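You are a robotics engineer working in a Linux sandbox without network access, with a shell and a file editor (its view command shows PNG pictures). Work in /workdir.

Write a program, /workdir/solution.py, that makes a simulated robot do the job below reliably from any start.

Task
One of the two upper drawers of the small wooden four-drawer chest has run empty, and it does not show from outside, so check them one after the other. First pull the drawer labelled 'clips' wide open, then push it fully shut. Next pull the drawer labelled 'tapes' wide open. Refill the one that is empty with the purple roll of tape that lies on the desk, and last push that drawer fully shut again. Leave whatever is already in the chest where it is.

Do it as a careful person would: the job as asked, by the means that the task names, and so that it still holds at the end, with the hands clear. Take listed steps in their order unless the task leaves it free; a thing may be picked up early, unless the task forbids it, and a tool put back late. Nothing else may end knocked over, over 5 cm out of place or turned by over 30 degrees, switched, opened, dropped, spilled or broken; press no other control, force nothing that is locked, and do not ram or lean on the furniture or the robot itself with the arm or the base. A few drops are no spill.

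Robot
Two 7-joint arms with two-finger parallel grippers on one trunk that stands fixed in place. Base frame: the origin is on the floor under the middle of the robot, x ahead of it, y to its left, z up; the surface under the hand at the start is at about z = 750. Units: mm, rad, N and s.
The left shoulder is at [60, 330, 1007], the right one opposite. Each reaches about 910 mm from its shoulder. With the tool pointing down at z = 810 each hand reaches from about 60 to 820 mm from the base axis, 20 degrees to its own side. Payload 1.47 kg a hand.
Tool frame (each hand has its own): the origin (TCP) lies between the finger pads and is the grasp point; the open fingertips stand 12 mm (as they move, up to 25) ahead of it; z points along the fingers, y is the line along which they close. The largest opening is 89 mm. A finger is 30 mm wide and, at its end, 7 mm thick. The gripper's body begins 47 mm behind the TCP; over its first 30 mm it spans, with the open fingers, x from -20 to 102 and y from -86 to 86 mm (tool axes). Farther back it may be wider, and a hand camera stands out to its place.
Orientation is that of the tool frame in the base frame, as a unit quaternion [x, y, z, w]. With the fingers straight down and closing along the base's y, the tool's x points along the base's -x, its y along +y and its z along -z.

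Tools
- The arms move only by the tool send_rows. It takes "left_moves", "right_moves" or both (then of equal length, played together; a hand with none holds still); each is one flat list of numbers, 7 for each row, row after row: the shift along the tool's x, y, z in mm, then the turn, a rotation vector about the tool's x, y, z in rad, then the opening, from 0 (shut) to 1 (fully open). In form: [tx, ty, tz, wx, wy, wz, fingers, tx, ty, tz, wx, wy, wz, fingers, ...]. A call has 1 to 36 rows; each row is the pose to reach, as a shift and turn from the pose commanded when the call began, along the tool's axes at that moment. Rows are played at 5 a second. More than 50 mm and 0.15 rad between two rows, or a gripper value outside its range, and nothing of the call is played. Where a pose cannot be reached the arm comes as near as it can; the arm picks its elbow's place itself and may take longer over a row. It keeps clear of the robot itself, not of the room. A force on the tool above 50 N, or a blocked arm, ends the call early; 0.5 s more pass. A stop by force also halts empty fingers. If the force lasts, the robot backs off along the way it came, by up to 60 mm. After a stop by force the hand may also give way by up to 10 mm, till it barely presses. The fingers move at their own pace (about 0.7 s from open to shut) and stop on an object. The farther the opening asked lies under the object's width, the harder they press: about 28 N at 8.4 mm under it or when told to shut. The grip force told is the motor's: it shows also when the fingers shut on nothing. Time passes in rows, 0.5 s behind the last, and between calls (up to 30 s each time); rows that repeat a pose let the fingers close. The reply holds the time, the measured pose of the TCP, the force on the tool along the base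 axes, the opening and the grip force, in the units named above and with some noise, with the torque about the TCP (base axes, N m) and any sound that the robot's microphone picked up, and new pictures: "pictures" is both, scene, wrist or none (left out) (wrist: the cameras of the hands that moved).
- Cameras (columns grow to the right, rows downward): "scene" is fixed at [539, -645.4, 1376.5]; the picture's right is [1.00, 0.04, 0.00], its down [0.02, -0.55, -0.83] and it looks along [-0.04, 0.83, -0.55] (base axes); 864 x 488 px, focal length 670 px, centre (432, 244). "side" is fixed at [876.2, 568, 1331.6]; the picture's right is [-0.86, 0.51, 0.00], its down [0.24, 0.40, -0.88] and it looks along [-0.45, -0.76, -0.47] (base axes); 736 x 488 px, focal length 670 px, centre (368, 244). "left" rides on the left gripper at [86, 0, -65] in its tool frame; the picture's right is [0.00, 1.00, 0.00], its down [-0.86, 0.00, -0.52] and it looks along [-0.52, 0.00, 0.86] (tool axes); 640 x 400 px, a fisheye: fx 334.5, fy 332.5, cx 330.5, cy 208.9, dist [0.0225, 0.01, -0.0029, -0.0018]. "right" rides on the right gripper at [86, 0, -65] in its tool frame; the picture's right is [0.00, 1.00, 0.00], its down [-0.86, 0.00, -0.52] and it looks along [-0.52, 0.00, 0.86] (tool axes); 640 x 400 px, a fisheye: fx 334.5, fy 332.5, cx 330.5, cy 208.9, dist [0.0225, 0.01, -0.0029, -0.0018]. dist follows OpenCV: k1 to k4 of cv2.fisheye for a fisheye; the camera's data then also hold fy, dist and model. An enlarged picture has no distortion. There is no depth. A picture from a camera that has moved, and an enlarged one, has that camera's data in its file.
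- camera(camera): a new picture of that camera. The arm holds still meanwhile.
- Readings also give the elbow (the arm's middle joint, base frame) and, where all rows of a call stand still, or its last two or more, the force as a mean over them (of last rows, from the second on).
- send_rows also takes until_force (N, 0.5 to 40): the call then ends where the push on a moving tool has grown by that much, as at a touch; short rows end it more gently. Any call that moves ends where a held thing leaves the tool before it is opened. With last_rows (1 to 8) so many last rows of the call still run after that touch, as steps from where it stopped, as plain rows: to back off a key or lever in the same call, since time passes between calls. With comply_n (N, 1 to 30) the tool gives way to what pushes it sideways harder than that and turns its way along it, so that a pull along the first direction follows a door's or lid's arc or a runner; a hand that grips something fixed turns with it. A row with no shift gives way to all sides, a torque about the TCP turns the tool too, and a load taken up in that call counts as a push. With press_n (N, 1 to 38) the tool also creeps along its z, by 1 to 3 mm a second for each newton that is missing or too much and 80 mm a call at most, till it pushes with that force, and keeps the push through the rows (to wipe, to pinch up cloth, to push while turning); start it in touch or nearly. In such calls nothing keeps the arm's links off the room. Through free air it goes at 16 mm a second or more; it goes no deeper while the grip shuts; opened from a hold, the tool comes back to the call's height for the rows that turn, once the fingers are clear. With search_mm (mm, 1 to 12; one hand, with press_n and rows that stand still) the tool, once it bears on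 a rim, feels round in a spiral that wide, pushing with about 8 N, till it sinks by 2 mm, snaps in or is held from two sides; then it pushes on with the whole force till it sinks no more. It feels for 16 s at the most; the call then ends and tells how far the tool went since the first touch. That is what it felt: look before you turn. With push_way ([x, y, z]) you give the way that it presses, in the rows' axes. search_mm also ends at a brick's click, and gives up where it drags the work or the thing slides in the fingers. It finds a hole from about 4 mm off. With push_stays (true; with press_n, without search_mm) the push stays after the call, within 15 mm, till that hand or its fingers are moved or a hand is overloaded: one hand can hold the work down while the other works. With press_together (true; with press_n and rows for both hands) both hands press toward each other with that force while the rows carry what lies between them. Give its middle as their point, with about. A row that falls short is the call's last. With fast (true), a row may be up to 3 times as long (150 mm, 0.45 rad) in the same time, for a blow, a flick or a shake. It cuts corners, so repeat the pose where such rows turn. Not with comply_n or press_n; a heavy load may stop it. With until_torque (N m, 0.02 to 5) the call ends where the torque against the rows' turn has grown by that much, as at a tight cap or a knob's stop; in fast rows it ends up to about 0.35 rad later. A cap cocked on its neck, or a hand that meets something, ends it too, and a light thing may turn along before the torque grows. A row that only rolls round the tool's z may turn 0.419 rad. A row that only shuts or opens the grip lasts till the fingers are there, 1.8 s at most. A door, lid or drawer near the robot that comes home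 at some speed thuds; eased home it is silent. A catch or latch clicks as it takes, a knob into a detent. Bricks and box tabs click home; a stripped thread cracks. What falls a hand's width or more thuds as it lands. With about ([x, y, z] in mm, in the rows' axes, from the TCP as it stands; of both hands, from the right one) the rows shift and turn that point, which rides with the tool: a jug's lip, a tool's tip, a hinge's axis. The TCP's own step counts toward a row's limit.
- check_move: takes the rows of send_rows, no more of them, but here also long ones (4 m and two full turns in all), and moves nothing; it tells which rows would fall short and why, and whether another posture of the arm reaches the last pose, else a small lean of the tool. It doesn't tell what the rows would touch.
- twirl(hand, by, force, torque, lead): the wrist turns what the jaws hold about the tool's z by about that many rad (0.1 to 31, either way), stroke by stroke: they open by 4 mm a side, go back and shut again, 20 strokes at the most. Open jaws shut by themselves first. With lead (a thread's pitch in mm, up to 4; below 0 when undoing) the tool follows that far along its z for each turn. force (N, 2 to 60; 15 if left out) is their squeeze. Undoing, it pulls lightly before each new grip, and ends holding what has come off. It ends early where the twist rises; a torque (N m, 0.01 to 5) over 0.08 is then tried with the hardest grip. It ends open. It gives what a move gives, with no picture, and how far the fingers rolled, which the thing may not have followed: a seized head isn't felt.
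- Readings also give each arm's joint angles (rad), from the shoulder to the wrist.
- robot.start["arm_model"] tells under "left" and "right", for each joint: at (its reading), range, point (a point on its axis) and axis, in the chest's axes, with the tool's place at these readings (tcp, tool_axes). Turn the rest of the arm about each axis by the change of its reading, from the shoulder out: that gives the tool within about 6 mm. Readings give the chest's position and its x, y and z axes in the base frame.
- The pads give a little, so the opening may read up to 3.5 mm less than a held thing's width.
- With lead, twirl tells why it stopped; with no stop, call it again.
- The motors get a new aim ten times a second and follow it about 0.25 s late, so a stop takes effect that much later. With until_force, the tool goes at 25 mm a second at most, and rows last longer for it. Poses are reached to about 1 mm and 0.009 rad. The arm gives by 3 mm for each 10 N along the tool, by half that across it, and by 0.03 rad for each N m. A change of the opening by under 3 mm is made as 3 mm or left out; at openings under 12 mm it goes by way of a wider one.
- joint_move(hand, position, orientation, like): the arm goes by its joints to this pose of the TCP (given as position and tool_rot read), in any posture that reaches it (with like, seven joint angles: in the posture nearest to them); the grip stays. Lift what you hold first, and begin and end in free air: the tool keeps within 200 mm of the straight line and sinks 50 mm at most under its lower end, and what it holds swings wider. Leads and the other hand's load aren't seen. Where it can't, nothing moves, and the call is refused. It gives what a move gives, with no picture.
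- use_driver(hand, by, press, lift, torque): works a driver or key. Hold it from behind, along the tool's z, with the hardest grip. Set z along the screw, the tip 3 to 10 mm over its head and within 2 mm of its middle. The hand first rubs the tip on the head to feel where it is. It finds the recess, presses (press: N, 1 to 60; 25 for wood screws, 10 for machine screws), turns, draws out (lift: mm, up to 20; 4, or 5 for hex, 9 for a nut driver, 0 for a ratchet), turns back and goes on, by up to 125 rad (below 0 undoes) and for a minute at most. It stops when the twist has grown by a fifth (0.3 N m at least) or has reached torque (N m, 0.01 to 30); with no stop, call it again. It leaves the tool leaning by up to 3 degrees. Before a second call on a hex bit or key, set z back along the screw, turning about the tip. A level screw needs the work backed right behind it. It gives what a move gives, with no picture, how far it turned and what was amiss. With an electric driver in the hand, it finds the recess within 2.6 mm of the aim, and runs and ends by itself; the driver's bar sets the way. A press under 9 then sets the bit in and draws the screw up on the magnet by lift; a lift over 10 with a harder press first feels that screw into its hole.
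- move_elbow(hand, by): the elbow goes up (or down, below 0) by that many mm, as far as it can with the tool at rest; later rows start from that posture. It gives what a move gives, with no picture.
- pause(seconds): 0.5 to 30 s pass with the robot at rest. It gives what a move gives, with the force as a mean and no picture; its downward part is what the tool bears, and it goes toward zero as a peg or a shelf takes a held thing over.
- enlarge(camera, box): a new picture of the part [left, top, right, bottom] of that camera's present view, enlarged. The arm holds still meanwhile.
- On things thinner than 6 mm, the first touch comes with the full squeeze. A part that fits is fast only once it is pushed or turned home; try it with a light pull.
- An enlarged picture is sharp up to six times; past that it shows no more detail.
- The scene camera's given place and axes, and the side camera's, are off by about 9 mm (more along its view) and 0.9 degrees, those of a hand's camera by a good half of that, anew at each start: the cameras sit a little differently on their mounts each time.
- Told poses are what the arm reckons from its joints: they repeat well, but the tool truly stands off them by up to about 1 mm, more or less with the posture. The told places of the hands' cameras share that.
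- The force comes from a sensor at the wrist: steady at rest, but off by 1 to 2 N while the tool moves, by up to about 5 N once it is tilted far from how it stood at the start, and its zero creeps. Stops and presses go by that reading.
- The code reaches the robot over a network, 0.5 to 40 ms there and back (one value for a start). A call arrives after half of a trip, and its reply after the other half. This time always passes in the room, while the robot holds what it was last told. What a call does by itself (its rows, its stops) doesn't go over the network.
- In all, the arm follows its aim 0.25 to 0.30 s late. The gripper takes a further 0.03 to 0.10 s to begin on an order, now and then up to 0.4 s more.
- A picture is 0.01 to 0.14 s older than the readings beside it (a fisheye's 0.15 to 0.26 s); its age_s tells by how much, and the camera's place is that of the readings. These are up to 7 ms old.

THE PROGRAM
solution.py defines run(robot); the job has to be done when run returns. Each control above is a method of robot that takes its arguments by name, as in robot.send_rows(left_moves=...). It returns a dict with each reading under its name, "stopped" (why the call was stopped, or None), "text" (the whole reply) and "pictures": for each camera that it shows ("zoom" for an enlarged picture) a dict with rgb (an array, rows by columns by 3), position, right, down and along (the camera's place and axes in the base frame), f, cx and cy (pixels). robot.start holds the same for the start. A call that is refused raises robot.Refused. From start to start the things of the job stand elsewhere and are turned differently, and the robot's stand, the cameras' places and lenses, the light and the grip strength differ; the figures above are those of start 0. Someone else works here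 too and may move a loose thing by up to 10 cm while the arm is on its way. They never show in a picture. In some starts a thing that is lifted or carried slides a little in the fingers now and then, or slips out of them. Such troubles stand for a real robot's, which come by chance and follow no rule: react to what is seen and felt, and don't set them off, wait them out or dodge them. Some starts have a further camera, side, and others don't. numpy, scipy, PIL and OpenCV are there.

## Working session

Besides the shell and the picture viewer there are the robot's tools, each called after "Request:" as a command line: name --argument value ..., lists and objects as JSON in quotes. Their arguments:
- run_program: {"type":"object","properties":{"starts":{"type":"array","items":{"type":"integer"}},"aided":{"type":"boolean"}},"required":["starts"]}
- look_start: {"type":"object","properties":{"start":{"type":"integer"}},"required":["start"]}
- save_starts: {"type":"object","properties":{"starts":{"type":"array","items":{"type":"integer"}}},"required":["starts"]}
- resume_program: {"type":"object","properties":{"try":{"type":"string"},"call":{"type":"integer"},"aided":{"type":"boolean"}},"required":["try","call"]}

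Start 0 reads:
time: 0.0
left_position: [382.5, 84.3, 1138.6]
left_tool_rot: [0.0, 1.0, 0.0, 0.0]
left_ft_force: [0.0, 0.0, 0.0]
left_torque: [0.0, 0.0, 0.0]
left_gripper_width: 89.0
left_grasp_force: 0.1
left_joint angles: [0.658, -0.218, -0.005, 1.778, -0.002, 1.581, -2.489]
left_elbow: [49.8, 338.0, 1304.3]
right_position: [357.0, -160.5, 1128.4]
right_tool_rot: [0.0, 1.0, 0.0, 0.0]
right_ft_force: [0.0, 0.0, 0.0]
right_torque: [0.0, 0.0, 0.0]
right_gripper_width: 89.0
right_grasp_force: 0.0
right_joint angles: [1.141, -0.501, -0.442, 1.993, -0.208, 1.606, -2.402]
right_elbow: [39.1, -429.1, 1286.7]
chest position: [0.0, -0.1, 1007.2]
chest axes: [[1.0, 0.0, 0.0], [0.0, 1.0, 0.0], [0.0, 0.0, 1.0]]
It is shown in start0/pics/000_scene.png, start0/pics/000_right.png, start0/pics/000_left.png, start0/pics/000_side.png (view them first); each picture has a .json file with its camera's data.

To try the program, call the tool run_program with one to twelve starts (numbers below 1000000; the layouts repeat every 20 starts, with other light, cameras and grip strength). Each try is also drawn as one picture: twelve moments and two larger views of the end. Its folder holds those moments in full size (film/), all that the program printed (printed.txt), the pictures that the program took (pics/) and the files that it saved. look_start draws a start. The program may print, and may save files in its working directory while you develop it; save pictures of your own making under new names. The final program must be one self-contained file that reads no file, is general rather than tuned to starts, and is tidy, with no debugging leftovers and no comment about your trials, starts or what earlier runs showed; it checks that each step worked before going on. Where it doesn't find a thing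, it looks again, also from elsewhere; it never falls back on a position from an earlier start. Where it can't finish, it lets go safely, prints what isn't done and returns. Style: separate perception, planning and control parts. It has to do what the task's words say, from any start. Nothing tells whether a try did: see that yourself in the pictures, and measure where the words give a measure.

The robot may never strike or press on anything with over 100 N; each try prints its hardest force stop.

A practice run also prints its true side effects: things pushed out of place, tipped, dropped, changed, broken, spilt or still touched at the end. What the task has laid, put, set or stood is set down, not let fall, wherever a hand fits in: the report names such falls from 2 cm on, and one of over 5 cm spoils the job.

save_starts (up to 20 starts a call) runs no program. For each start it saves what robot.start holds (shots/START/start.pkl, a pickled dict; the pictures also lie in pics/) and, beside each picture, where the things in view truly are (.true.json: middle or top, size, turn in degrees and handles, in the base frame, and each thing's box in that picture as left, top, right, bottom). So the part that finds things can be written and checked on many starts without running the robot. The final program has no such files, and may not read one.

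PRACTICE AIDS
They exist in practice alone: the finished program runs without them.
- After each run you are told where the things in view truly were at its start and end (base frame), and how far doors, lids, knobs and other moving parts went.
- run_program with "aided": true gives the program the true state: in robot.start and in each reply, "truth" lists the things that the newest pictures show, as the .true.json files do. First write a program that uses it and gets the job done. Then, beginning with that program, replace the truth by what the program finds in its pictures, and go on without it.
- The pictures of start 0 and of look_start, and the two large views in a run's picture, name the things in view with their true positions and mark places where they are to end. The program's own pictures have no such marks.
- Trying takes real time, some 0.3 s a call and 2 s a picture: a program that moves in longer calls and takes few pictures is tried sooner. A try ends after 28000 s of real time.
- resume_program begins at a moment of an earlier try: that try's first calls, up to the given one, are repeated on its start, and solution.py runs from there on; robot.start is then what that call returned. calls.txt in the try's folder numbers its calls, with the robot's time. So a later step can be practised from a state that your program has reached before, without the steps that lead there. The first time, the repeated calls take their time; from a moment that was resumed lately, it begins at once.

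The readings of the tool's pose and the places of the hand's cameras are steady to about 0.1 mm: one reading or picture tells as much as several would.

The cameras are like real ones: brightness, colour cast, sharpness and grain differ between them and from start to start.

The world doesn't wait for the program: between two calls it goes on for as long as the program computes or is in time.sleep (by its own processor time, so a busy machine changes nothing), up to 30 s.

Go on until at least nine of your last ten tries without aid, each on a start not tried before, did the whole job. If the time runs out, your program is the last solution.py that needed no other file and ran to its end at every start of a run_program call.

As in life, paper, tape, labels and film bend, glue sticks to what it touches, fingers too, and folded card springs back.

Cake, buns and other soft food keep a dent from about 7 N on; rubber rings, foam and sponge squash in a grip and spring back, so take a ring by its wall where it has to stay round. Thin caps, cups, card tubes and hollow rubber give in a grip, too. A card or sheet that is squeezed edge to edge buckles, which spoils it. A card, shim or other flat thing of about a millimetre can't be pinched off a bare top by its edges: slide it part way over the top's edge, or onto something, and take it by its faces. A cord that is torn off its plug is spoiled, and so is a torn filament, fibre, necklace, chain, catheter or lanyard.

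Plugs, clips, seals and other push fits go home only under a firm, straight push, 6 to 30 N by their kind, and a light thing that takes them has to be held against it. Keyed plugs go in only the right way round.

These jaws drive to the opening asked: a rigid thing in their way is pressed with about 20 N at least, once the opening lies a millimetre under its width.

```bash
cd /workdir; ls -laR . | head -50; cat start0/pics/*.json; nproc; free -g; python3 -c "import cv2, numpy, scipy; print(cv2.__version__, numpy.__version__, scipy.__version__)"; pip list 2>/dev/null
```

```text
.:
total 16
drwxr-xr-x  4 agent agent 4096 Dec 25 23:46 .
drwxr-xr-x 22 root  root  4096 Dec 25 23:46 ..
drwxr-xr-x  2 agent agent 4096 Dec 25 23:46 pics
drwxr-xr-x  3 agent agent 4096 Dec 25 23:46 start0

./pics:
total 8
drwxr-xr-x 2 agent agent 4096 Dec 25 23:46 .
drwxr-xr-x 4 agent agent 4096 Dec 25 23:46 ..

./start0:
total 12
drwxr-xr-x 3 agent agent 4096 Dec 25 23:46 .
drwxr-xr-x 4 agent agent 4096 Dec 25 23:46 ..
drwxr-xr-x 2 agent agent 4096 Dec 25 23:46 pics

./start0/pics:
total 1876
drwxr-xr-x 2 agent agent   4096 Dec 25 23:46 .
drwxr-xr-x 3 agent agent   4096 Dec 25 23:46 ..
-rw-r--r-- 1 agent agent    267 Jan  1  1970 000_left.json
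-rw-r--r-- 1 agent agent 343180 Jan  1  1970 000_left.png
-rw-r--r-- 1 agent agent    270 Jan  1  1970 000_right.json
-rw-r--r-- 1 agent agent 373208 Jan  1  1970 000_right.png
-rw-r--r-- 1 agent agent    194 Jan  1  1970 000_scene.json
-rw-r--r-- 1 agent agent 631462 Jan  1  1970 000_scene.png
-rw-r--r-- 1 agent agent    195 Jan  1  1970 000_side.json
-rw-r--r-- 1 agent agent 540056 Jan  1  1970 000_side.png
{"position": [297.1, 85.4, 1203.0], "right": [-0.0008, 1.0, 0.0004], "down": [0.8562, 0.0005, 0.5165], "along": [0.5165, 0.0008, -0.8562], "f": 334.5, "cx": 330.5, "cy": 208.9, "fy": 332.5, "dist": [0.0225, 0.01, -0.0029, -0.0018], "model": "fisheye", "age_s": 0.177}{"position": [269.9, -160.6, 1191.8], "right": [-0.0003, 1.0, 0.0009], "down": [0.8556, -0.0002, 0.5177], "along": [0.5177, 0.0009, -0.8556], "f": 334.5, "cx": 330.5, "cy": 208.9, "fy": 332.5, "dist": [0.0225, 0.01, -0.0029, -0.0018], "model": "fisheye", "age_s": 0.232}{"position": [539.0, -645.4, 1376.5], "right": [0.999, 0.045, 0.0], "down": [0.0249, -0.5533, -0.8326], "along": [-0.0375, 0.8318, -0.5538], "f": 670.4, "cx": 432.0, "cy": 244.0, "age_s": 0.026}{"position": [876.2, 568.0, 1331.6], "right": [-0.8613, 0.5081, 0.0], "down": [0.2369, 0.4016, -0.8846], "along": [-0.4495, -0.7619, -0.4663], "f": 670.4, "cx": 368.0, "cy": 244.0, "age_s": 0.04}2
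               total        used        free      shared  buff/cache   available
Mem:               3           0           3           0           0           3
Swap:              0           0           0
4.12.0 2.3.5 1.16.1
```

View /workdir/start0/pics/000_scene.png

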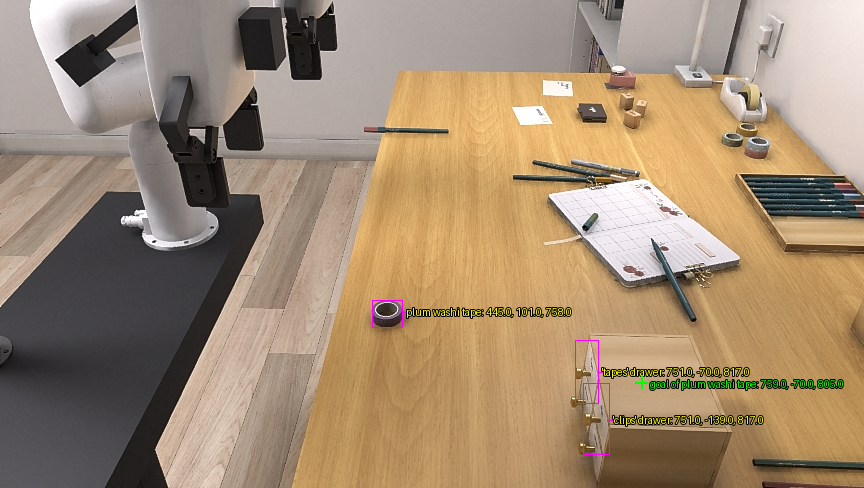

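View /workdir/start0/pics/000_right.png

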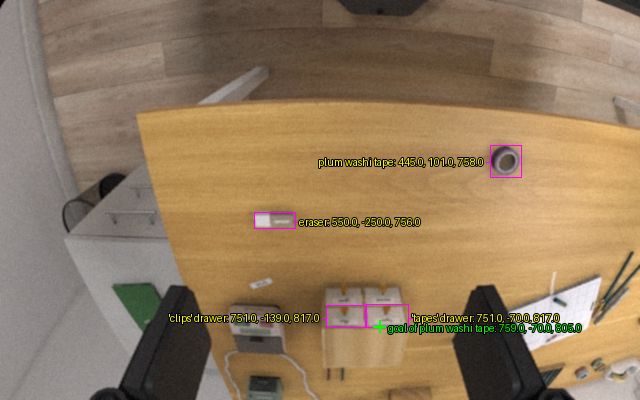

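View /workdir/start0/pics/000_left.png

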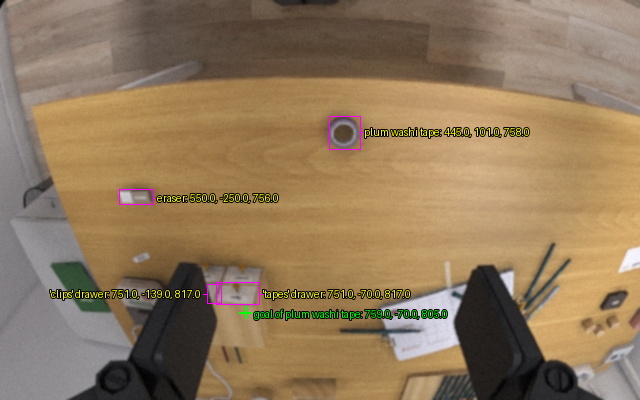

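View /workdir/start0/pics/000_side.png

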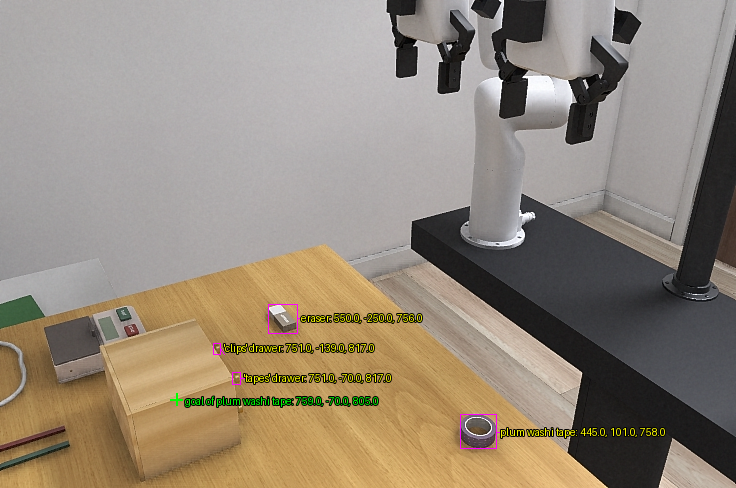

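Request:
save_starts --starts '[0,1,2,3,4,5,6,7,8,9,10,11,12,13,14,15,16,17,18,19]'

```text
shots/0: start.pkl, pics/000_scene.true.json, pics/000_right.true.json, pics/000_left.true.json, pics/000_side.true.json
shots/1: start.pkl, pics/000_scene.true.json, pics/000_right.true.json, pics/000_left.true.json, pics/000_side.true.json
shots/2: start.pkl, pics/000_scene.true.json, pics/000_right.true.json, pics/000_left.true.json, pics/000_side.true.json
shots/3: start.pkl, pics/000_scene.true.json, pics/000_right.true.json, pics/000_left.true.json, pics/000_side.true.json
shots/4: start.pkl, pics/000_scene.true.json, pics/000_right.true.json, pics/000_left.true.json, pics/000_side.true.json
shots/5: start.pkl, pics/000_scene.true.json, pics/000_right.true.json, pics/000_left.true.json, pics/000_side.true.json
shots/6: start.pkl, pics/000_scene.true.json, pics/000_right.true.json, pics/000_left.true.json, pics/000_side.true.json
shots/7: start.pkl, pics/000_scene.true.json, pics/000_right.true.json, pics/000_left.true.json, pics/000_side.true.json
shots/8: start.pkl, pics/000_scene.true.json, pics/000_right.true.json, pics/000_left.true.json, pics/000_side.true.json
shots/9: start.pkl, pics/000_scene.true.json, pics/000_right.true.json, pics/000_left.true.json, pics/000_side.true.json
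shots/10: start.pkl, pics/000_scene.true.json, pics/000_right.true.json, pics/000_left.true.json, pics/000_side.true.json
shots/11: start.pkl, pics/000_scene.true.json, pics/000_right.true.json, pics/000_left.true.json, pics/000_side.true.json
shots/12: start.pkl, pics/000_scene.true.json, pics/000_right.true.json, pics/000_left.true.json, pics/000_side.true.json
shots/13: start.pkl, pics/000_scene.true.json, pics/000_right.true.json, pics/000_left.true.json, pics/000_side.true.json
shots/14: start.pkl, pics/000_scene.true.json, pics/000_right.true.json, pics/000_left.true.json, pics/000_side.true.json
shots/15: start.pkl, pics/000_scene.true.json, pics/000_right.true.json, pics/000_left.true.json, pics/000_side.true.json
shots/16: start.pkl, pics/000_scene.true.json, pics/000_right.true.json, pics/000_left.true.json, pics/000_side.true.json
shots/17: start.pkl, pics/000_scene.true.json, pics/000_right.true.json, pics/000_left.true.json, pics/000_side.true.json
shots/18: start.pkl, pics/000_scene.true.json, pics/000_right.true.json, pics/000_left.true.json, pics/000_side.true.json
shots/19: start.pkl, pics/000_scene.true.json, pics/000_right.true.json, pics/000_left.true.json, pics/000_side.true.json
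```

```bash
cd /workdir; ls shots/0 shots/0/pics; cat shots/0/pics/*.true.json; python3 -c "
import pickle
d=pickle.load(open('shots/0/start.pkl','rb'))
for k,v in d.items():
    if k=='pictures':
        for c,p in v.items(): print(c,{a:(b if a!='rgb' else b.shape) for a,b in p.items()})
    else: print(k,':',v)
"
```

```text
shots/0:
pics
start.pkl

shots/0/pics:
000_left.json
000_left.png
000_left.true.json
000_right.json
000_right.png
000_right.true.json
000_scene.json
000_scene.png
000_scene.true.json
000_side.json
000_side.png
000_side.true.json
{"time_s": 0.0, "things": [{"name": "'clips' drawer", "centre": [751.0, -139.0, 817.0], "handles": [[688.0, -139.0, 818.0]], "moves": "slides", "axis": [-1.0, 0.0, 0.0], "now": 0.0, "shut_open": [0.0, 90.0], "box": [207, 284, 221, 303]}, {"name": "'tapes' drawer", "centre": [751.0, -70.0, 817.0], "handles": [[688.0, -70.0, 818.0]], "moves": "slides", "axis": [-1.0, 0.0, 0.0], "now": 0.0, "shut_open": [0.0, 90.0], "box": [216, 282, 259, 304]}, {"name": "plum washi tape", "centre": [445.0, 101.0, 758.0], "size": [43.0, 43.0, 15.0], "yaw": 88.0, "tilt": 0, "foot_top_z": [750.0, 765.0], "box": [329, 116, 360, 149]}, {"name": "'tapes' drawer", "top": [759.0, -70.0, 805.0], "size": [57.0, 105.0], "yaw": -90.0}, {"name": "eraser", "centre": [550.0, -250.0, 756.0], "size": [60.0, 22.0, 12.0], "yaw": -90.0, "tilt": 0, "foot_top_z": [750.0, 762.0], "box": [119, 189, 153, 204]}]}{"time_s": 0.0, "things": [{"name": "'clips' drawer", "centre": [751.0, -139.0, 817.0], "handles": [[688.0, -139.0, 818.0]], "moves": "slides", "axis": [-1.0, 0.0, 0.0], "now": 0.0, "shut_open": [0.0, 90.0], "box": [326, 305, 365, 327]}, {"name": "'tapes' drawer", "centre": [751.0, -70.0, 817.0], "handles": [[688.0, -70.0, 818.0]], "moves": "slides", "axis":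 [-1.0, 0.0, 0.0], "now": 0.0, "shut_open": [0.0, 90.0], "box": [366, 304, 408, 327]}, {"name": "plum washi tape", "centre": [445.0, 101.0, 758.0], "size": [43.0, 43.0, 15.0], "yaw": 88.0, "tilt": 0, "foot_top_z": [750.0, 765.0], "box": [490, 145, 521, 177]}, {"name": "'tapes' drawer", "top": [759.0, -70.0, 805.0], "size": [57.0, 105.0], "yaw": -90.0}, {"name": "eraser", "centre": [550.0, -250.0, 756.0], "size": [60.0, 22.0, 12.0], "yaw": -90.0, "tilt": 0, "foot_top_z": [750.0, 762.0], "box": [254, 212, 295, 228]}]}{"time_s": 0.0, "things": [{"name": "'clips' drawer", "centre": [751.0, -139.0, 817.0], "handles": [[688.0, -139.0, 818.0]], "moves": "slides", "axis": [-1.0, 0.0, 0.0], "now": 0.0, "shut_open": [0.0, 90.0], "box": [583, 383, 609, 454]}, {"name": "'tapes' drawer", "centre": [751.0, -70.0, 817.0], "handles": [[688.0, -70.0, 818.0]], "moves": "slides", "axis": [-1.0, 0.0, 0.0], "now": 0.0, "shut_open": [0.0, 90.0], "box": [575, 340, 598, 403]}, {"name": "plum washi tape", "centre": [445.0, 101.0, 758.0], "size": [43.0, 43.0, 15.0], "yaw": 88.0, "tilt": 0, "foot_top_z": [750.0, 765.0], "box": [372, 300, 402, 327]}, {"name": "'tapes' drawer", "top": [759.0, -70.0, 805.0], "size": [57.0, 105.0], "yaw": -90.0}, {"name": "eraser", "centre": [550.0, -250.0, 756.0], "size": [60.0, 22.0, 12.0], "yaw": -90.0, "tilt": 0, "foot_top_z": [750.0, 762.0]}]}{"time_s": 0.0, "things": [{"name": "'clips' drawer", "centre": [751.0, -139.0, 817.0], "handles": [[688.0, -139.0, 818.0]], "moves": "slides", "axis": [-1.0, 0.0, 0.0], "now": 0.0, "shut_open": [0.0, 90.0], "box": [213, 343, 220, 354]}, {"name": "'tapes' drawer", "centre": [751.0, -70.0, 817.0], "handles": [[688.0, -70.0, 818.0]], "moves": "slides", "axis": [-1.0, 0.0, 0.0], "now": 0.0, "shut_open": [0.0, 90.0], "box": [232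, 372, 240, 384]}, {"name": "plum washi tape", "centre": [445.0, 101.0, 758.0], "size": [43.0, 43.0, 15.0], "yaw": 88.0, "tilt": 0, "foot_top_z": [750.0, 765.0], "box": [460, 414, 496, 448]}, {"name": "'tapes' drawer", "top": [759.0, -70.0, 805.0], "size": [57.0, 105.0], "yaw": -90.0}, {"name": "eraser", "centre": [550.0, -250.0, 756.0], "size": [60.0, 22.0, 12.0], "yaw": -90.0, "tilt": 0, "foot_top_z": [750.0, 762.0], "box": [268, 304, 297, 333]}]}stopped : None
text : time: 0.0
left_position: [382.5, 84.3, 1138.6]
left_tool_rot: [0.0, 1.0, 0.0, 0.0]
left_ft_force: [0.0, 0.0, 0.0]
left_torque: [0.0, 0.0, 0.0]
left_gripper_width: 89.0
left_grasp_force: 0.1
left_joint angles: [0.658, -0.218, -0.005, 1.778, -0.002, 1.581, -2.489]
left_elbow: [49.8, 338.0, 1304.3]
right_position: [357.0, -160.5, 1128.4]
right_tool_rot: [0.0, 1.0, 0.0, 0.0]
right_ft_force: [0.0, 0.0, 0.0]
right_torque: [0.0, 0.0, 0.0]
right_gripper_width: 89.0
right_grasp_force: 0.0
right_joint angles: [1.141, -0.501, -0.442, 1.993, -0.208, 1.606, -2.402]
right_elbow: [39.1, -429.1, 1286.7]
chest position: [0.0, -0.1, 1007.2]
chest axes: [[1.0, 0.0, 0.0], [0.0, 1.0, 0.0], [0.0, 0.0, 1.0]]
time : 0.0
left_position : [382.5, 84.3, 1138.6]
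left_tool_rot : [0.0, 1.0, 0.0, 0.0]
left_ft_force : [0.0, 0.0, 0.0]
left_torque : [0.0, 0.0, 0.0]
left_gripper_width : 89.0
left_grasp_force : 0.1
left_joint angles : [0.658, -0.218, -0.005, 1.778, -0.002, 1.581, -2.489]
left_elbow : [49.8, 338.0, 1304.3]
right_position : [357.0, -160.5, 1128.4]
right_tool_rot : [0.0, 1.0, 0.0, 0.0]
right_ft_force : [0.0, 0.0, 0.0]
right_torque : [0.0, 0.0, 0.0]
right_gripper_width : 89.0
right_grasp_force : 0.0
right_joint angles : [1.141, -0.501, -0.442, 1.993, -0.208, 1.606, -2.402]
right_elbow : [39.1, -429.1, 1286.7]
chest position : [0.0, -0.1, 1007.2]
chest axes : [[1.0, 0.0, 0.0], [0.0, 1.0, 0.0], [0.0, 0.0, 1.0]]
scene {'position': array([ 539. , -645.4, 1376.5]), 'right': array([0.999, 0.045, 0.   ]), 'down': array([ 0.0249, -0.5533, -0.8326]), 'along': array([-0.0375,  0.8318, -0.5538]), 'f': 670.4, 'cx': 432.0, 'cy': 244.0, 'age_s': 0.026, 'rgb': (488, 864, 3)}
right {'position': array([ 269.9, -160.6, 1191.8]), 'right': array([-3.e-04,  1.e+00,  9.e-04]), 'down': array([ 8.556e-01, -2.000e-04,  5.177e-01]), 'along': array([ 0.5177,  0.0009, -0.8556]), 'f': 334.5, 'cx': 330.5, 'cy': 208.9, 'fy': 332.5, 'dist': array([ 0.0225,  0.01  , -0.0029, -0.0018]), 'model': 'fisheye', 'age_s': 0.232, 'rgb': (400, 640, 3)}
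left {'position': array([ 297.1,   85.4, 1203. ]), 'right': array([-8.e-04,  1.e+00,  4.e-04]), 'down': array([8.562e-01, 5.000e-04, 5.165e-01]), 'along': array([ 5.165e-01,  8.000e-04, -8.562e-01]), 'f': 334.5, 'cx': 330.5, 'cy': 208.9, 'fy': 332.5, 'dist': array([ 0.0225,  0.01  , -0.0029, -0.0018]), 'model': 'fisheye', 'age_s': 0.177, 'rgb': (400, 640, 3)}
side {'position': array([ 876.2,  568. , 1331.6]), 'right': array([-0.8613,  0.5081,  0.    ]), 'down': array([ 0.2369,  0.4016, -0.8846]), 'along': array([-0.4495, -0.7619, -0.4663]), 'f': 670.4, 'cx': 368.0, 'cy': 244.0, 'age_s': 0.04, 'rgb': (488, 736, 3)}
arm_model : {'left': {'at': [0.65764, -0.21834, -0.00559, 1.77919, -0.00105, 1.58127, -2.48901], 'range': [[-3.05433, 3.05433], [-2.02458, 2.05949], [-3.05433, 3.05433], [-0.05236, 3.15905], [-3.05433, 3.05433], [-1.65806, 3.10669], [-3.05433, 3.05433]], 'point': [[60.0, 330.0, 0.0], [60.0, 330.0, 0.0], [9.8, 368.8, 286.0], [50.5, 337.7, 297.4], [322.1, 130.4, 378.4], [322.1, 130.4, 378.4], [382.5, 84.3, 281.3]], 'axis': [[0.0, 0.0, -1.0], [0.6112, 0.7915, 0.0], [0.1715, -0.1324, -0.9762], [0.6069, 0.7948, -0.0012], [-0.7947, 0.6069, -0.0101], [0.6069, 0.7948, -0.0001], [0.0004, -0.0002, 1.0]], 'slides': [False, False, False, False, False, False, False], 'tcp': [382.4, 84.3, 131.5], 'tool_axes': [[-1.0, -0.0005, 0.0004], [-0.0005, 1.0, 0.0002], [-0.0004, 0.0002, -1.0]]}, 'right': {'at': [1.14162, -0.50021, -0.44227, 1.99264, -0.207, 1.60623, -2.40157], 'range': [[-3.05433, 3.05433], [-2.02458, 2.05949], [-3.05433, 3.05433], [-0.05236, 3.15905], [-3.05433, 3.05433], [-1.65806, 3.10669], [-3.05433, 3.05433]], 'point': [[60.0, -330.0, 0.0], [60.0, -330.0, 0.0], [1.5, -457.8, 257.1], [39.3, -429.3, 279.9], [300.7, -212.0, 368.0], [300.7, -212.0, 368.0], [356.9, -160.7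, 271.1]], 'axis': [[0.0, 0.0, 1.0], [-0.9093, 0.4162, 0.0], [-0.1996, -0.4361, 0.8775], [-0.6655, 0.7176, 0.2052], [0.7379, 0.674, 0.0361], [-0.6744, 0.7383, -0.0002], [0.0007, 0.0004, -1.0]], 'slides': [False, False, False, False, False, False, False], 'tcp': [357.0, -160.7, 121.3], 'tool_axes': [[-1.0, -0.0001, -0.0007], [-0.0001, 1.0, 0.0004], [0.0007, 0.0004, -1.0]]}}
```

```bash
cd /workdir; mkdir -p tools view; cat > tools/summ.py <<'E'
import json,glob,pickle,sys
import numpy as np
for s in range(20):
    d=pickle.load(open(f'shots/{s}/start.pkl','rb'))
    T={}
    for f in glob.glob(f'shots/{s}/pics/*.true.json'):
        for t in json.load(open(f))['things']:
            T[(t['name'],'top' in t)]=t
    print('==',s,list(d['pictures']),d['left_position'],d['right_position'],d['chest position'], d['pictures']['scene']['position'])
    for k,t in T.items():
        t=dict(t);t.pop('box',None);print('   ',t)
E
python3 tools/summ.py
python3 - <<'E'
import cv2,numpy as np,pickle
for cam in ['scene','left','right']:
  for g in range(2):
    ims=[]
    for s in range(g*10,g*10+10):
        d=pickle.load(open(f'/workdir/shots/{s}/start.pkl','rb'))
        im=d['pictures'][cam]['rgb'][:,:,::-1].copy()
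        im=cv2.resize(im,(640,400 if cam!='scene' else 362))
        cv2.putText(im,str(s),(10,30),0,1,(0,0,255),2)
        ims.append(im)
    ims+= [ims[0]*0]*2
    cv2.imwrite(f'/workdir/view/{cam}{g}.jpg',np.vstack([np.hstack(ims[i*3:i*3+3]) for i in range(4)]))
E
```

```text
== 0 ['scene', 'right', 'left', 'side'] [382.5, 84.3, 1138.6] [357.0, -160.5, 1128.4] [0.0, -0.1, 1007.2] [ 539.  -645.4 1376.5]
    {'name': "'clips' drawer", 'centre': [751.0, -139.0, 817.0], 'handles': [[688.0, -139.0, 818.0]], 'moves': 'slides', 'axis': [-1.0, 0.0, 0.0], 'now': 0.0, 'shut_open': [0.0, 90.0]}
    {'name': "'tapes' drawer", 'centre': [751.0, -70.0, 817.0], 'handles': [[688.0, -70.0, 818.0]], 'moves': 'slides', 'axis': [-1.0, 0.0, 0.0], 'now': 0.0, 'shut_open': [0.0, 90.0]}
    {'name': 'plum washi tape', 'centre': [445.0, 101.0, 758.0], 'size': [43.0, 43.0, 15.0], 'yaw': 88.0, 'tilt': 0, 'foot_top_z': [750.0, 765.0]}
    {'name': "'tapes' drawer", 'top': [759.0, -70.0, 805.0], 'size': [57.0, 105.0], 'yaw': -90.0}
    {'name': 'eraser', 'centre': [550.0, -250.0, 756.0], 'size': [60.0, 22.0, 12.0], 'yaw': -90.0, 'tilt': 0, 'foot_top_z': [750.0, 762.0]}
== 1 ['scene', 'right', 'left', 'side'] [375.0, 112.4, 1121.2] [342.1, -191.0, 1125.9] [0.1, -0.1, 1007.1] [1060.4 -193.6 1543.4]
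    {'name': "'clips' drawer", 'centre': [751.0, -140.0, 817.0], 'handles': [[688.0, -140.0, 818.0]], 'moves': 'slides', 'axis': [-1.0, 0.0, 0.0], 'now': 0.0, 'shut_open': [0.0, 90.0]}
    {'name': "'tapes' drawer", 'centre': [751.0, -71.0, 817.0], 'handles': [[688.0, -71.0, 818.0]], 'moves': 'slides', 'axis': [-1.0, 0.0, 0.0], 'now': 0.0, 'shut_open': [0.0, 90.0]}
    {'name': 'plum washi tape', 'centre': [464.0, 154.0, 758.0], 'size': [43.0, 43.0, 15.0], 'yaw': 170.0, 'tilt': 0, 'foot_top_z': [750.0, 765.0]}
    {'name': "'tapes' drawer", 'top': [759.0, -71.0, 805.0], 'size': [57.0, 105.0], 'yaw': -90.0}
    {'name': 'eraser', 'centre': [550.0, -250.0, 756.0], 'size': [60.0, 22.0, 12.0], 'yaw': -90.0, 'tilt': 0, 'foot_top_z': [750.0, 762.0]}
== 2 ['scene', 'right', 'left', 'side'] [374.2, 114.9, 1162.8] [351.7, -171.2, 1139.7] [-0.1, -0.1, 1007.0] [ 960.3  374.1 1437.4]
    {'name': "'clips' drawer", 'centre': [701.0, -140.0, 817.0], 'handles': [[638.0, -140.0, 818.0]], 'moves': 'slides', 'axis': [-1.0, 0.0, 0.0], 'now': 0.0, 'shut_open': [0.0, 90.0]}
    {'name': "'tapes' drawer", 'centre': [701.0, -71.0, 817.0], 'handles': [[638.0, -71.0, 818.0]], 'moves': 'slides', 'axis': [-1.0, 0.0, 0.0], 'now': 0.0, 'shut_open': [0.0, 90.0]}
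    {'name': 'plum washi tape', 'centre': [381.0, 113.0, 758.0], 'size': [43.0, 43.0, 15.0], 'yaw': -97.0, 'tilt': 0, 'foot_top_z': [750.0, 765.0]}
    {'name': 'eraser', 'centre': [500.0, -250.0, 756.0], 'size': [60.0, 22.0, 12.0], 'yaw': -90.0, 'tilt': 0, 'foot_top_z': [750.0, 762.0]}
== 3 ['scene', 'right', 'left', 'side'] [372.9, 117.9, 1160.3] [402.4, -228.8, 1098.1] [0.0, 0.1, 1007.0] [1114.9 -220.8 1399.8]
    {'name': "'clips' drawer", 'centre': [701.0, -90.0, 817.0], 'handles': [[638.0, -90.0, 818.0]], 'moves': 'slides', 'axis': [-1.0, 0.0, 0.0], 'now': 0.0, 'shut_open': [0.0, 90.0]}
    {'name': "'tapes' drawer", 'centre': [701.0, -21.0, 817.0], 'handles': [[638.0, -21.0, 818.0]], 'moves': 'slides', 'axis': [-1.0, 0.0, 0.0], 'now': 0.0, 'shut_open': [0.0, 90.0]}
    {'name': 'plum washi tape', 'centre': [557.0, -32.0, 758.0], 'size': [43.0, 43.0, 15.0], 'yaw': -140.0, 'tilt': 0, 'foot_top_z': [750.0, 765.0]}
    {'name': "'tapes' drawer", 'top': [709.0, -21.0, 805.0], 'size': [57.0, 105.0], 'yaw': -90.0}
    {'name': 'eraser', 'centre': [500.0, -200.0, 756.0], 'size': [60.0, 22.0, 12.0], 'yaw': -90.0, 'tilt': 0, 'foot_top_z': [750.0, 762.0]}
    {'name': 'misspelt label', 'centre': [645.0, -240.0, 750.0], 'size': [44.0, 12.0, 0.0], 'yaw': -66.0, 'tilt': 0, 'foot_top_z': [750.0, 750.0]}
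    {'name': "label printer's power key", 'centre': [716.0, -234.0, 788.0], 'handles': [[716.0, -234.0, 791.0]], 'moves': 'slides', 'axis': [0.0, 0.0, -1.0], 'now': -0.0, 'shut_open': [0.0, 2.0]}
    {'name': 'print key', 'centre': [716.0, -282.0, 788.0], 'handles': [[716.0, -282.0, 791.0]], 'moves': 'slides', 'axis': [0.0, 0.0, -1.0], 'now': -0.0, 'shut_open': [0.0, 2.0]}
== 4 ['scene', 'right', 'left', 'side'] [361.3, 151.4, 1099.6] [356.3, -161.6, 1152.1] [0.1, 0.0, 1007.0] [1055.7  403.  1467.7]
    {'name': "'clips' drawer", 'centre': [751.0, -139.0, 817.0], 'handles': [[688.0, -139.0, 818.0]], 'moves': 'slides', 'axis': [-1.0, 0.0, 0.0], 'now': 0.0, 'shut_open': [0.0, 90.0]}
    {'name': "'tapes' drawer", 'centre': [751.0, -70.0, 817.0], 'handles': [[688.0, -70.0, 818.0]], 'moves': 'slides', 'axis': [-1.0, 0.0, 0.0], 'now': 0.0, 'shut_open': [0.0, 90.0]}
    {'name': 'plum washi tape', 'centre': [538.0, 185.0, 758.0], 'size': [43.0, 43.0, 15.0], 'yaw': 161.0, 'tilt': 0, 'foot_top_z': [750.0, 765.0]}
    {'name': 'eraser', 'centre': [550.0, -250.0, 756.0], 'size': [60.0, 22.0, 12.0], 'yaw': -90.0, 'tilt': 0, 'foot_top_z': [750.0, 762.0]}
== 5 ['scene', 'right', 'left', 'side'] [373.1, 117.6, 1142.3] [364.8, -142.0, 1148.3] [0.0, 0.1, 1006.9] [ 971.3  405.6 1435.9]
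    {'name': "'clips' drawer", 'centre': [701.0, -90.0, 817.0], 'handles': [[638.0, -90.0, 818.0]], 'moves': 'slides', 'axis': [-1.0, 0.0, 0.0], 'now': 0.0, 'shut_open': [0.0, 90.0]}
    {'name': "'tapes' drawer", 'centre': [701.0, -21.0, 817.0], 'handles': [[638.0, -21.0, 818.0]], 'moves': 'slides', 'axis': [-1.0, 0.0, 0.0], 'now': 0.0, 'shut_open': [0.0, 90.0]}
    {'name': 'plum washi tape', 'centre': [510.0, 186.0, 758.0], 'size': [43.0, 43.0, 15.0], 'yaw': 96.0, 'tilt': 0, 'foot_top_z': [750.0, 765.0]}
    {'name': 'eraser', 'centre': [500.0, -200.0, 756.0], 'size': [60.0, 22.0, 12.0], 'yaw': -90.0, 'tilt': 0, 'foot_top_z': [750.0, 762.0]}
== 6 ['scene', 'right', 'left', 'side'] [359.4, 155.8, 1120.5] [352.4, -170.5, 1132.1] [-0.0, 0.0, 1007.1] [ 967.7  472.4 1499.5]
    {'name': "'clips' drawer", 'centre': [751.0, -90.0, 817.0], 'handles': [[688.0, -90.0, 818.0]], 'moves': 'slides', 'axis': [-1.0, 0.0, 0.0], 'now': 0.0, 'shut_open': [0.0, 90.0]}
    {'name': "'tapes' drawer", 'centre': [751.0, -21.0, 817.0], 'handles': [[688.0, -21.0, 818.0]], 'moves': 'slides', 'axis': [-1.0, 0.0, 0.0], 'now': 0.0, 'shut_open': [0.0, 90.0]}
    {'name': 'plum washi tape', 'centre': [430.0, 217.0, 758.0], 'size': [43.0, 43.0, 15.0], 'yaw': 63.0, 'tilt': 0, 'foot_top_z': [750.0, 765.0]}
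    {'name': 'eraser', 'centre': [550.0, -200.0, 756.0], 'size': [60.0, 22.0, 12.0], 'yaw': -90.0, 'tilt': 0, 'foot_top_z': [750.0, 762.0]}
== 7 ['scene', 'right', 'left', 'side'] [367.8, 135.5, 1117.5] [354.8, -165.2, 1108.1] [-0.1, 0.1, 1006.8] [ 386.2 -615.9 1368. ]
    {'name': "'clips' drawer", 'centre': [751.0, -139.0, 817.0], 'handles': [[688.0, -139.0, 818.0]], 'moves': 'slides', 'axis': [-1.0, 0.0, 0.0], 'now': 0.0, 'shut_open': [0.0, 90.0]}
    {'name': "'tapes' drawer", 'centre': [751.0, -70.0, 817.0], 'handles': [[688.0, -70.0, 818.0]], 'moves': 'slides', 'axis': [-1.0, 0.0, 0.0], 'now': 0.0, 'shut_open': [0.0, 90.0]}
    {'name': 'plum washi tape', 'centre': [402.0, 202.0, 758.0], 'size': [43.0, 43.0, 15.0], 'yaw': 26.0, 'tilt': 0, 'foot_top_z': [750.0, 765.0]}
    {'name': 'eraser', 'centre': [550.0, -250.0, 756.0], 'size': [60.0, 22.0, 12.0], 'yaw': -90.0, 'tilt': 0, 'foot_top_z': [750.0, 762.0]}
== 8 ['scene', 'right', 'left', 'side'] [372.5, 122.0, 1103.8] [349.7, -176.1, 1142.9] [-0.1, -0.1, 1007.2] [1060.4 -303.  1470. ]
    {'name': "'clips' drawer", 'centre': [701.0, -139.0, 817.0], 'handles': [[638.0, -139.0, 818.0]], 'moves': 'slides', 'axis': [-1.0, 0.0, 0.0], 'now': 0.0, 'shut_open': [0.0, 90.0]}
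    {'name': "'tapes' drawer", 'centre': [701.0, -70.0, 817.0], 'handles': [[638.0, -70.0, 818.0]], 'moves': 'slides', 'axis': [-1.0, 0.0, 0.0], 'now': 0.0, 'shut_open': [0.0, 90.0]}
    {'name': 'plum washi tape', 'centre': [350.0, 265.0, 758.0], 'size': [43.0, 43.0, 15.0], 'yaw': 54.0, 'tilt': 0, 'foot_top_z': [750.0, 765.0]}
    {'name': "'tapes' drawer", 'top': [709.0, -70.0, 805.0], 'size': [57.0, 105.0], 'yaw': -90.0}
    {'name': 'eraser', 'centre': [500.0, -250.0, 756.0], 'size': [60.0, 22.0, 12.0], 'yaw': -90.0, 'tilt': 0, 'foot_top_z': [750.0, 762.0]}
== 9 ['scene', 'right', 'left', 'side'] [369.6, 130.3, 1080.5] [418.0, -197.6, 1055.1] [0.1, 0.1, 1007.1] [1034.   -10.2 1564.2]
    {'name': "'clips' drawer", 'centre': [701.0, -140.0, 817.0], 'handles': [[638.0, -140.0, 818.0]], 'moves': 'slides', 'axis': [-1.0, 0.0, 0.0], 'now': 0.0, 'shut_open': [0.0, 90.0]}
    {'name': "'tapes' drawer", 'centre': [701.0, -71.0, 817.0], 'handles': [[638.0, -71.0, 818.0]], 'moves': 'slides', 'axis': [-1.0, 0.0, 0.0], 'now': 0.0, 'shut_open': [0.0, 90.0]}
    {'name': 'plum washi tape', 'centre': [448.0, 284.0, 758.0], 'size': [43.0, 43.0, 15.0], 'yaw': 52.0, 'tilt': 0, 'foot_top_z': [750.0, 765.0]}
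    {'name': "'tapes' drawer", 'top': [709.0, -71.0, 805.0], 'size': [57.0, 105.0], 'yaw': -90.0}
    {'name': 'eraser', 'centre': [500.0, -250.0, 756.0], 'size': [60.0, 22.0, 12.0], 'yaw': -90.0, 'tilt': 0, 'foot_top_z': [750.0, 762.0]}
    {'name': 'misspelt label', 'centre': [645.0, -290.0, 750.0], 'size': [44.0, 12.0, 0.0], 'yaw': -66.0, 'tilt': 0, 'foot_top_z': [750.0, 750.0]}
    {'name': 'small drawer chest', 'centre': [711.0, -105.0, 799.0], 'size': [144.0, 120.0, 99.0], 'yaw': -90.0, 'tilt': 0, 'foot_top_z': [750.0, 849.0]}
    {'name': "'spare' drawer", 'centre': [701.0, -140.0, 770.0], 'handles': [[638.0, -140.0, 771.0]], 'moves': 'slides', 'axis': [-1.0, 0.0, 0.0], 'now': 0.0, 'shut_open': [0.0, 90.0]}
    {'name': "label printer's power key", 'centre': [716.0, -284.0, 788.0], 'handles': [[716.0, -284.0, 791.0]], 'moves': 'slides', 'axis': [0.0, 0.0, -1.0], 'now': -0.0, 'shut_open': [0.0, 2.0]}
    {'name': "'erasers' drawer", 'centre': [701.0, -71.0, 770.0], 'handles': [[638.0, -71.0, 771.0]], 'moves': 'slides', 'axis': [-1.0, 0.0, 0.0], 'now': 0.0, 'shut_open': [0.0, 90.0]}
    {'name': 'print key', 'centre': [716.0, -332.0, 788.0], 'handles': [[716.0, -332.0, 791.0]], 'moves': 'slides', 'axis': [0.0, 0.0, -1.0], 'now': -0.0, 'shut_open': [0.0, 2.0]}
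    {'name': 'label printer', 'centre': [760.0, -310.0, 768.0], 'size': [100.0, 125.0, 36.0], 'yaw': -90.0, 'tilt': 0, 'foot_top_z': [750.0, 786.0]}
== 10 ['scene', 'right', 'left', 'side'] [426.7, 177.8, 1068.6] [415.5, -203.7, 1081.4] [0.1, -0.0, 1007.0] [1007.2  -42.6 1504.9]
    {'name': "'clips' drawer", 'centre': [701.0, -90.0, 817.0], 'handles': [[638.0, -90.0, 818.0]], 'moves': 'slides', 'axis': [-1.0, 0.0, 0.0], 'now': 0.0, 'shut_open': [0.0, 90.0]}
    {'name': "'tapes' drawer", 'centre': [701.0, -21.0, 817.0], 'handles': [[638.0, -21.0, 818.0]], 'moves': 'slides', 'axis': [-1.0, 0.0, 0.0], 'now': 0.0, 'shut_open': [0.0, 90.0]}
    {'name': 'plum washi tape', 'centre': [419.0, -19.0, 758.0], 'size': [43.0, 43.0, 15.0], 'yaw': 143.0, 'tilt': 0, 'foot_top_z': [750.0, 765.0]}
    {'name': "'tapes' drawer", 'top': [709.0, -21.0, 805.0], 'size': [57.0, 105.0], 'yaw': -90.0}
    {'name': 'eraser', 'centre': [500.0, -200.0, 756.0], 'size': [60.0, 22.0, 12.0], 'yaw': -90.0, 'tilt': 0, 'foot_top_z': [750.0, 762.0]}
    {'name': 'misspelt label', 'centre': [645.0, -240.0, 750.0], 'size': [44.0, 12.0, 0.0], 'yaw': -66.0, 'tilt': 0, 'foot_top_z': [750.0, 750.0]}
    {'name': "label printer's power key", 'centre': [716.0, -234.0, 788.0], 'handles': [[716.0, -234.0, 791.0]], 'moves': 'slides', 'axis': [0.0, 0.0, -1.0], 'now': -0.0, 'shut_open': [0.0, 2.0]}
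    {'name': 'print key', 'centre': [716.0, -282.0, 788.0], 'handles': [[716.0, -282.0, 791.0]], 'moves': 'slides', 'axis': [0.0, 0.0, -1.0], 'now': -0.0, 'shut_open': [0.0, 2.0]}
    {'name': "'spare' drawer", 'centre': [701.0, -90.0, 770.0], 'handles': [[638.0, -90.0, 771.0]], 'moves': 'slides', 'axis': [-1.0, 0.0, 0.0], 'now': 0.0, 'shut_open': [0.0, 90.0]}
    {'name': 'small drawer chest', 'centre': [711.0, -55.0, 799.0], 'size': [144.0, 120.0, 99.0], 'yaw': -90.0, 'tilt': 0, 'foot_top_z': [750.0, 849.0]}
    {'name': 'bookmark ribbon', 'centre': [669.0, 361.0, 751.0], 'corners': [[702.0, 366.0, 756.0], [700.0, 374.0, 756.0], [636.0, 356.0, 750.0], [639.0, 348.0, 750.0]], 'top_z': 756.0, 'own_corners': [[702.0, 366.0, 756.0], [700.0, 374.0, 756.0], [636.0, 356.0, 750.0], [639.0, 348.0, 750.0]], 'lies_open': 1.0}
== 11 ['scene', 'right', 'left', 'side'] [371.8, 122.6, 1121.9] [412.0, -211.1, 1086.5] [0.1, 0.1, 1007.0] [ 651.6 -418.3 1584.2]
    {'name': "'clips' drawer", 'centre': [751.0, -140.0, 817.0], 'handles': [[688.0, -140.0, 818.0]], 'moves': 'slides', 'axis': [-1.0, 0.0, 0.0], 'now': 0.0, 'shut_open': [0.0, 90.0]}
    {'name': "'tapes' drawer", 'centre': [751.0, -71.0, 817.0], 'handles': [[688.0, -71.0, 818.0]], 'moves': 'slides', 'axis': [-1.0, 0.0, 0.0], 'now': 0.0, 'shut_open': [0.0, 90.0]}
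    {'name': 'plum washi tape', 'centre': [524.0, 292.0, 758.0], 'size': [43.0, 43.0, 15.0], 'yaw': -157.0, 'tilt': 0, 'foot_top_z': [750.0, 765.0]}
    {'name': "'tapes' drawer", 'top': [759.0, -71.0, 805.0], 'size': [57.0, 105.0], 'yaw': -90.0}
    {'name': 'eraser', 'centre': [550.0, -250.0, 756.0], 'size': [60.0, 22.0, 12.0], 'yaw': -90.0, 'tilt': 0, 'foot_top_z': [750.0, 762.0]}
    {'name': 'misspelt label', 'centre': [695.0, -290.0, 750.0], 'size': [44.0, 12.0, 0.0], 'yaw': -66.0, 'tilt': 0, 'foot_top_z': [750.0, 750.0]}
== 12 ['scene', 'right', 'left', 'side'] [379.7, 96.4, 1146.6] [337.6, -618.5, 1095.1] [0.0, 0.2, 1006.9] [1105.7 -496.9 1665.1]
    {'name': "'clips' drawer", 'centre': [701.0, -140.0, 817.0], 'handles': [[638.0, -140.0, 818.0]], 'moves': 'slides', 'axis': [-1.0, 0.0, 0.0], 'now': 0.0, 'shut_open': [0.0, 90.0]}
    {'name': "'tapes' drawer", 'centre': [701.0, -71.0, 817.0], 'handles': [[638.0, -71.0, 818.0]], 'moves': 'slides', 'axis': [-1.0, 0.0, 0.0], 'now': 0.0, 'shut_open': [0.0, 90.0]}
    {'name': 'plum washi tape', 'centre': [430.0, 303.0, 758.0], 'size': [43.0, 43.0, 15.0], 'yaw': -115.0, 'tilt': 0, 'foot_top_z': [750.0, 765.0]}
    {'name': "'tapes' drawer", 'top': [709.0, -71.0, 805.0], 'size': [57.0, 105.0], 'yaw': -90.0}
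== 13 ['scene', 'right', 'left', 'side'] [387.7, 58.9, 1060.0] [387.3, -252.9, 1080.4] [0.1, 0.0, 1007.1] [ 685.1 -537.6 1529.6]
    {'name': "'clips' drawer", 'centre': [751.0, -190.0, 817.0], 'handles': [[688.0, -190.0, 818.0]], 'moves': 'slides', 'axis': [-1.0, 0.0, 0.0], 'now': 0.0, 'shut_open': [0.0, 90.0]}
    {'name': "'tapes' drawer", 'centre': [751.0, -121.0, 817.0], 'handles': [[688.0, -121.0, 818.0]], 'moves': 'slides', 'axis': [-1.0, 0.0, 0.0], 'now': 0.0, 'shut_open': [0.0, 90.0]}
    {'name': 'plum washi tape', 'centre': [464.0, 15.0, 758.0], 'size': [43.0, 43.0, 15.0], 'yaw': -8.0, 'tilt': 0, 'foot_top_z': [750.0, 765.0]}
    {'name': "'tapes' drawer", 'top': [759.0, -121.0, 805.0], 'size': [57.0, 105.0], 'yaw': -90.0}
    {'name': 'eraser', 'centre': [550.0, -300.0, 756.0], 'size': [60.0, 22.0, 12.0], 'yaw': -90.0, 'tilt': 0, 'foot_top_z': [750.0, 762.0]}
== 14 ['scene', 'right', 'left', 'side'] [372.6, 119.4, 1102.7] [338.3, -197.1, 1115.5] [-0.1, 0.0, 1006.9] [1063.1 -131.6 1539.7]
    {'name': "'clips' drawer", 'centre': [751.0, -140.0, 817.0], 'handles': [[688.0, -140.0, 818.0]], 'moves': 'slides', 'axis': [-1.0, 0.0, 0.0], 'now': 0.0, 'shut_open': [0.0, 90.0]}
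    {'name': "'tapes' drawer", 'centre': [751.0, -71.0, 817.0], 'handles': [[688.0, -71.0, 818.0]], 'moves': 'slides', 'axis': [-1.0, 0.0, 0.0], 'now': 0.0, 'shut_open': [0.0, 90.0]}
    {'name': 'plum washi tape', 'centre': [551.0, -54.0, 758.0], 'size': [43.0, 43.0, 15.0], 'yaw': -159.0, 'tilt': 0, 'foot_top_z': [750.0, 765.0]}
    {'name': "'tapes' drawer", 'top': [759.0, -71.0, 805.0], 'size': [57.0, 105.0], 'yaw': -90.0}
    {'name': 'eraser', 'centre': [550.0, -250.0, 756.0], 'size': [60.0, 22.0, 12.0], 'yaw': -90.0, 'tilt': 0, 'foot_top_z': [750.0, 762.0]}
== 15 ['scene', 'right', 'left', 'side'] [377.7, 103.4, 1089.8] [371.9, -276.6, 1125.3] [0.2, 0.1, 1007.0] [1074.8  -89.7 1553.2]
    {'name': "'clips' drawer", 'centre': [751.0, -140.0, 817.0], 'handles': [[688.0, -140.0, 818.0]], 'moves': 'slides', 'axis': [-1.0, 0.0, 0.0], 'now': 0.0, 'shut_open': [0.0, 90.0]}
    {'name': "'tapes' drawer", 'centre': [751.0, -71.0, 817.0], 'handles': [[688.0, -71.0, 818.0]], 'moves': 'slides', 'axis': [-1.0, 0.0, 0.0], 'now': 0.0, 'shut_open': [0.0, 90.0]}
    {'name': 'plum washi tape', 'centre': [524.0, -94.0, 758.0], 'size': [43.0, 43.0, 15.0], 'yaw': -29.0, 'tilt': 0, 'foot_top_z': [750.0, 765.0]}
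    {'name': "'tapes' drawer", 'top': [759.0, -71.0, 805.0], 'size': [57.0, 105.0], 'yaw': -90.0}
    {'name': 'eraser', 'centre': [550.0, -250.0, 756.0], 'size': [60.0, 22.0, 12.0], 'yaw': -90.0, 'tilt': 0, 'foot_top_z': [750.0, 762.0]}
== 16 ['scene', 'right', 'left', 'side'] [495.8, 88.7, 1106.4] [371.2, -276.1, 1131.6] [0.2, -0.0, 1007.1] [ 773.5 -516.2 1608.5]
    {'name': "'clips' drawer", 'centre': [801.0, -190.0, 817.0], 'handles': [[738.0, -190.0, 818.0]], 'moves': 'slides', 'axis': [-1.0, 0.0, 0.0], 'now': 0.0, 'shut_open': [0.0, 90.0]}
    {'name': "'tapes' drawer", 'centre': [801.0, -121.0, 817.0], 'handles': [[738.0, -121.0, 818.0]], 'moves': 'slides', 'axis': [-1.0, 0.0, 0.0], 'now': 0.0, 'shut_open': [0.0, 90.0]}
    {'name': 'plum washi tape', 'centre': [667.0, 20.0, 758.0], 'size': [43.0, 43.0, 15.0], 'yaw': -127.0, 'tilt': 0, 'foot_top_z': [750.0, 765.0]}
    {'name': "'tapes' drawer", 'top': [809.0, -121.0, 805.0], 'size': [57.0, 105.0], 'yaw': -90.0}
    {'name': 'eraser', 'centre': [600.0, -300.0, 756.0], 'size': [60.0, 22.0, 12.0], 'yaw': -90.0, 'tilt': 0, 'foot_top_z': [750.0, 762.0]}
== 17 ['scene', 'right', 'left', 'side'] [369.1, 129.7, 1133.0] [349.1, -175.9, 1128.0] [0.1, -0.1, 1007.0] [1100.4  332.4 1388.7]
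    {'name': "'clips' drawer", 'centre': [751.0, -139.0, 817.0], 'handles': [[688.0, -139.0, 818.0]], 'moves': 'slides', 'axis': [-1.0, 0.0, 0.0], 'now': 0.0, 'shut_open': [0.0, 90.0]}
    {'name': "'tapes' drawer", 'centre': [751.0, -70.0, 817.0], 'handles': [[688.0, -70.0, 818.0]], 'moves': 'slides', 'axis': [-1.0, 0.0, 0.0], 'now': 0.0, 'shut_open': [0.0, 90.0]}
    {'name': 'plum washi tape', 'centre': [560.0, -16.0, 758.0], 'size': [43.0, 43.0, 15.0], 'yaw': 170.0, 'tilt': 0, 'foot_top_z': [750.0, 765.0]}
    {'name': "'tapes' drawer", 'top': [759.0, -70.0, 805.0], 'size': [57.0, 105.0], 'yaw': -90.0}
    {'name': 'eraser', 'centre': [550.0, -250.0, 756.0], 'size': [60.0, 22.0, 12.0], 'yaw': -90.0, 'tilt': 0, 'foot_top_z': [750.0, 762.0]}
== 18 ['scene', 'right', 'left', 'side'] [369.9, 129.1, 1107.8] [347.9, -179.3, 1158.8] [-0.0, 0.0, 1007.2] [ 913.7  637.7 1546.4]
    {'name': "'clips' drawer", 'centre': [801.0, -89.0, 817.0], 'handles': [[738.0, -89.0, 818.0]], 'moves': 'slides', 'axis': [-1.0, 0.0, 0.0], 'now': 0.0, 'shut_open': [0.0, 90.0]}
    {'name': "'tapes' drawer", 'centre': [801.0, -20.0, 817.0], 'handles': [[738.0, -20.0, 818.0]], 'moves': 'slides', 'axis': [-1.0, 0.0, 0.0], 'now': 0.0, 'shut_open': [0.0, 90.0]}
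    {'name': 'plum washi tape', 'centre': [620.0, 329.0, 758.0], 'size': [43.0, 43.0, 15.0], 'yaw': -63.0, 'tilt': 0, 'foot_top_z': [750.0, 765.0]}
== 19 ['scene', 'right', 'left', 'side'] [384.4, 75.1, 1094.0] [415.7, -203.7, 1075.0] [0.2, 0.2, 1007.1] [1085.6  250.1 1399.7]
    {'name': "'clips' drawer", 'centre': [751.0, -140.0, 817.0], 'handles': [[688.0, -140.0, 818.0]], 'moves': 'slides', 'axis': [-1.0, 0.0, 0.0], 'now': 0.0, 'shut_open': [0.0, 90.0]}
    {'name': "'tapes' drawer", 'centre': [751.0, -71.0, 817.0], 'handles': [[688.0, -71.0, 818.0]], 'moves': 'slides', 'axis': [-1.0, 0.0, 0.0], 'now': 0.0, 'shut_open': [0.0, 90.0]}
    {'name': 'plum washi tape', 'centre': [429.0, 20.0, 758.0], 'size': [43.0, 43.0, 15.0], 'yaw': 20.0, 'tilt': 0, 'foot_top_z': [750.0, 765.0]}
    {'name': 'eraser', 'centre': [550.0, -250.0, 756.0], 'size': [60.0, 22.0, 12.0], 'yaw': -90.0, 'tilt': 0, 'foot_top_z': [750.0, 762.0]}
    {'name': 'misspelt label', 'centre': [695.0, -290.0, 750.0], 'size': [44.0, 12.0, 0.0], 'yaw': -66.0, 'tilt': 0, 'foot_top_z': [750.0, 750.0]}
```

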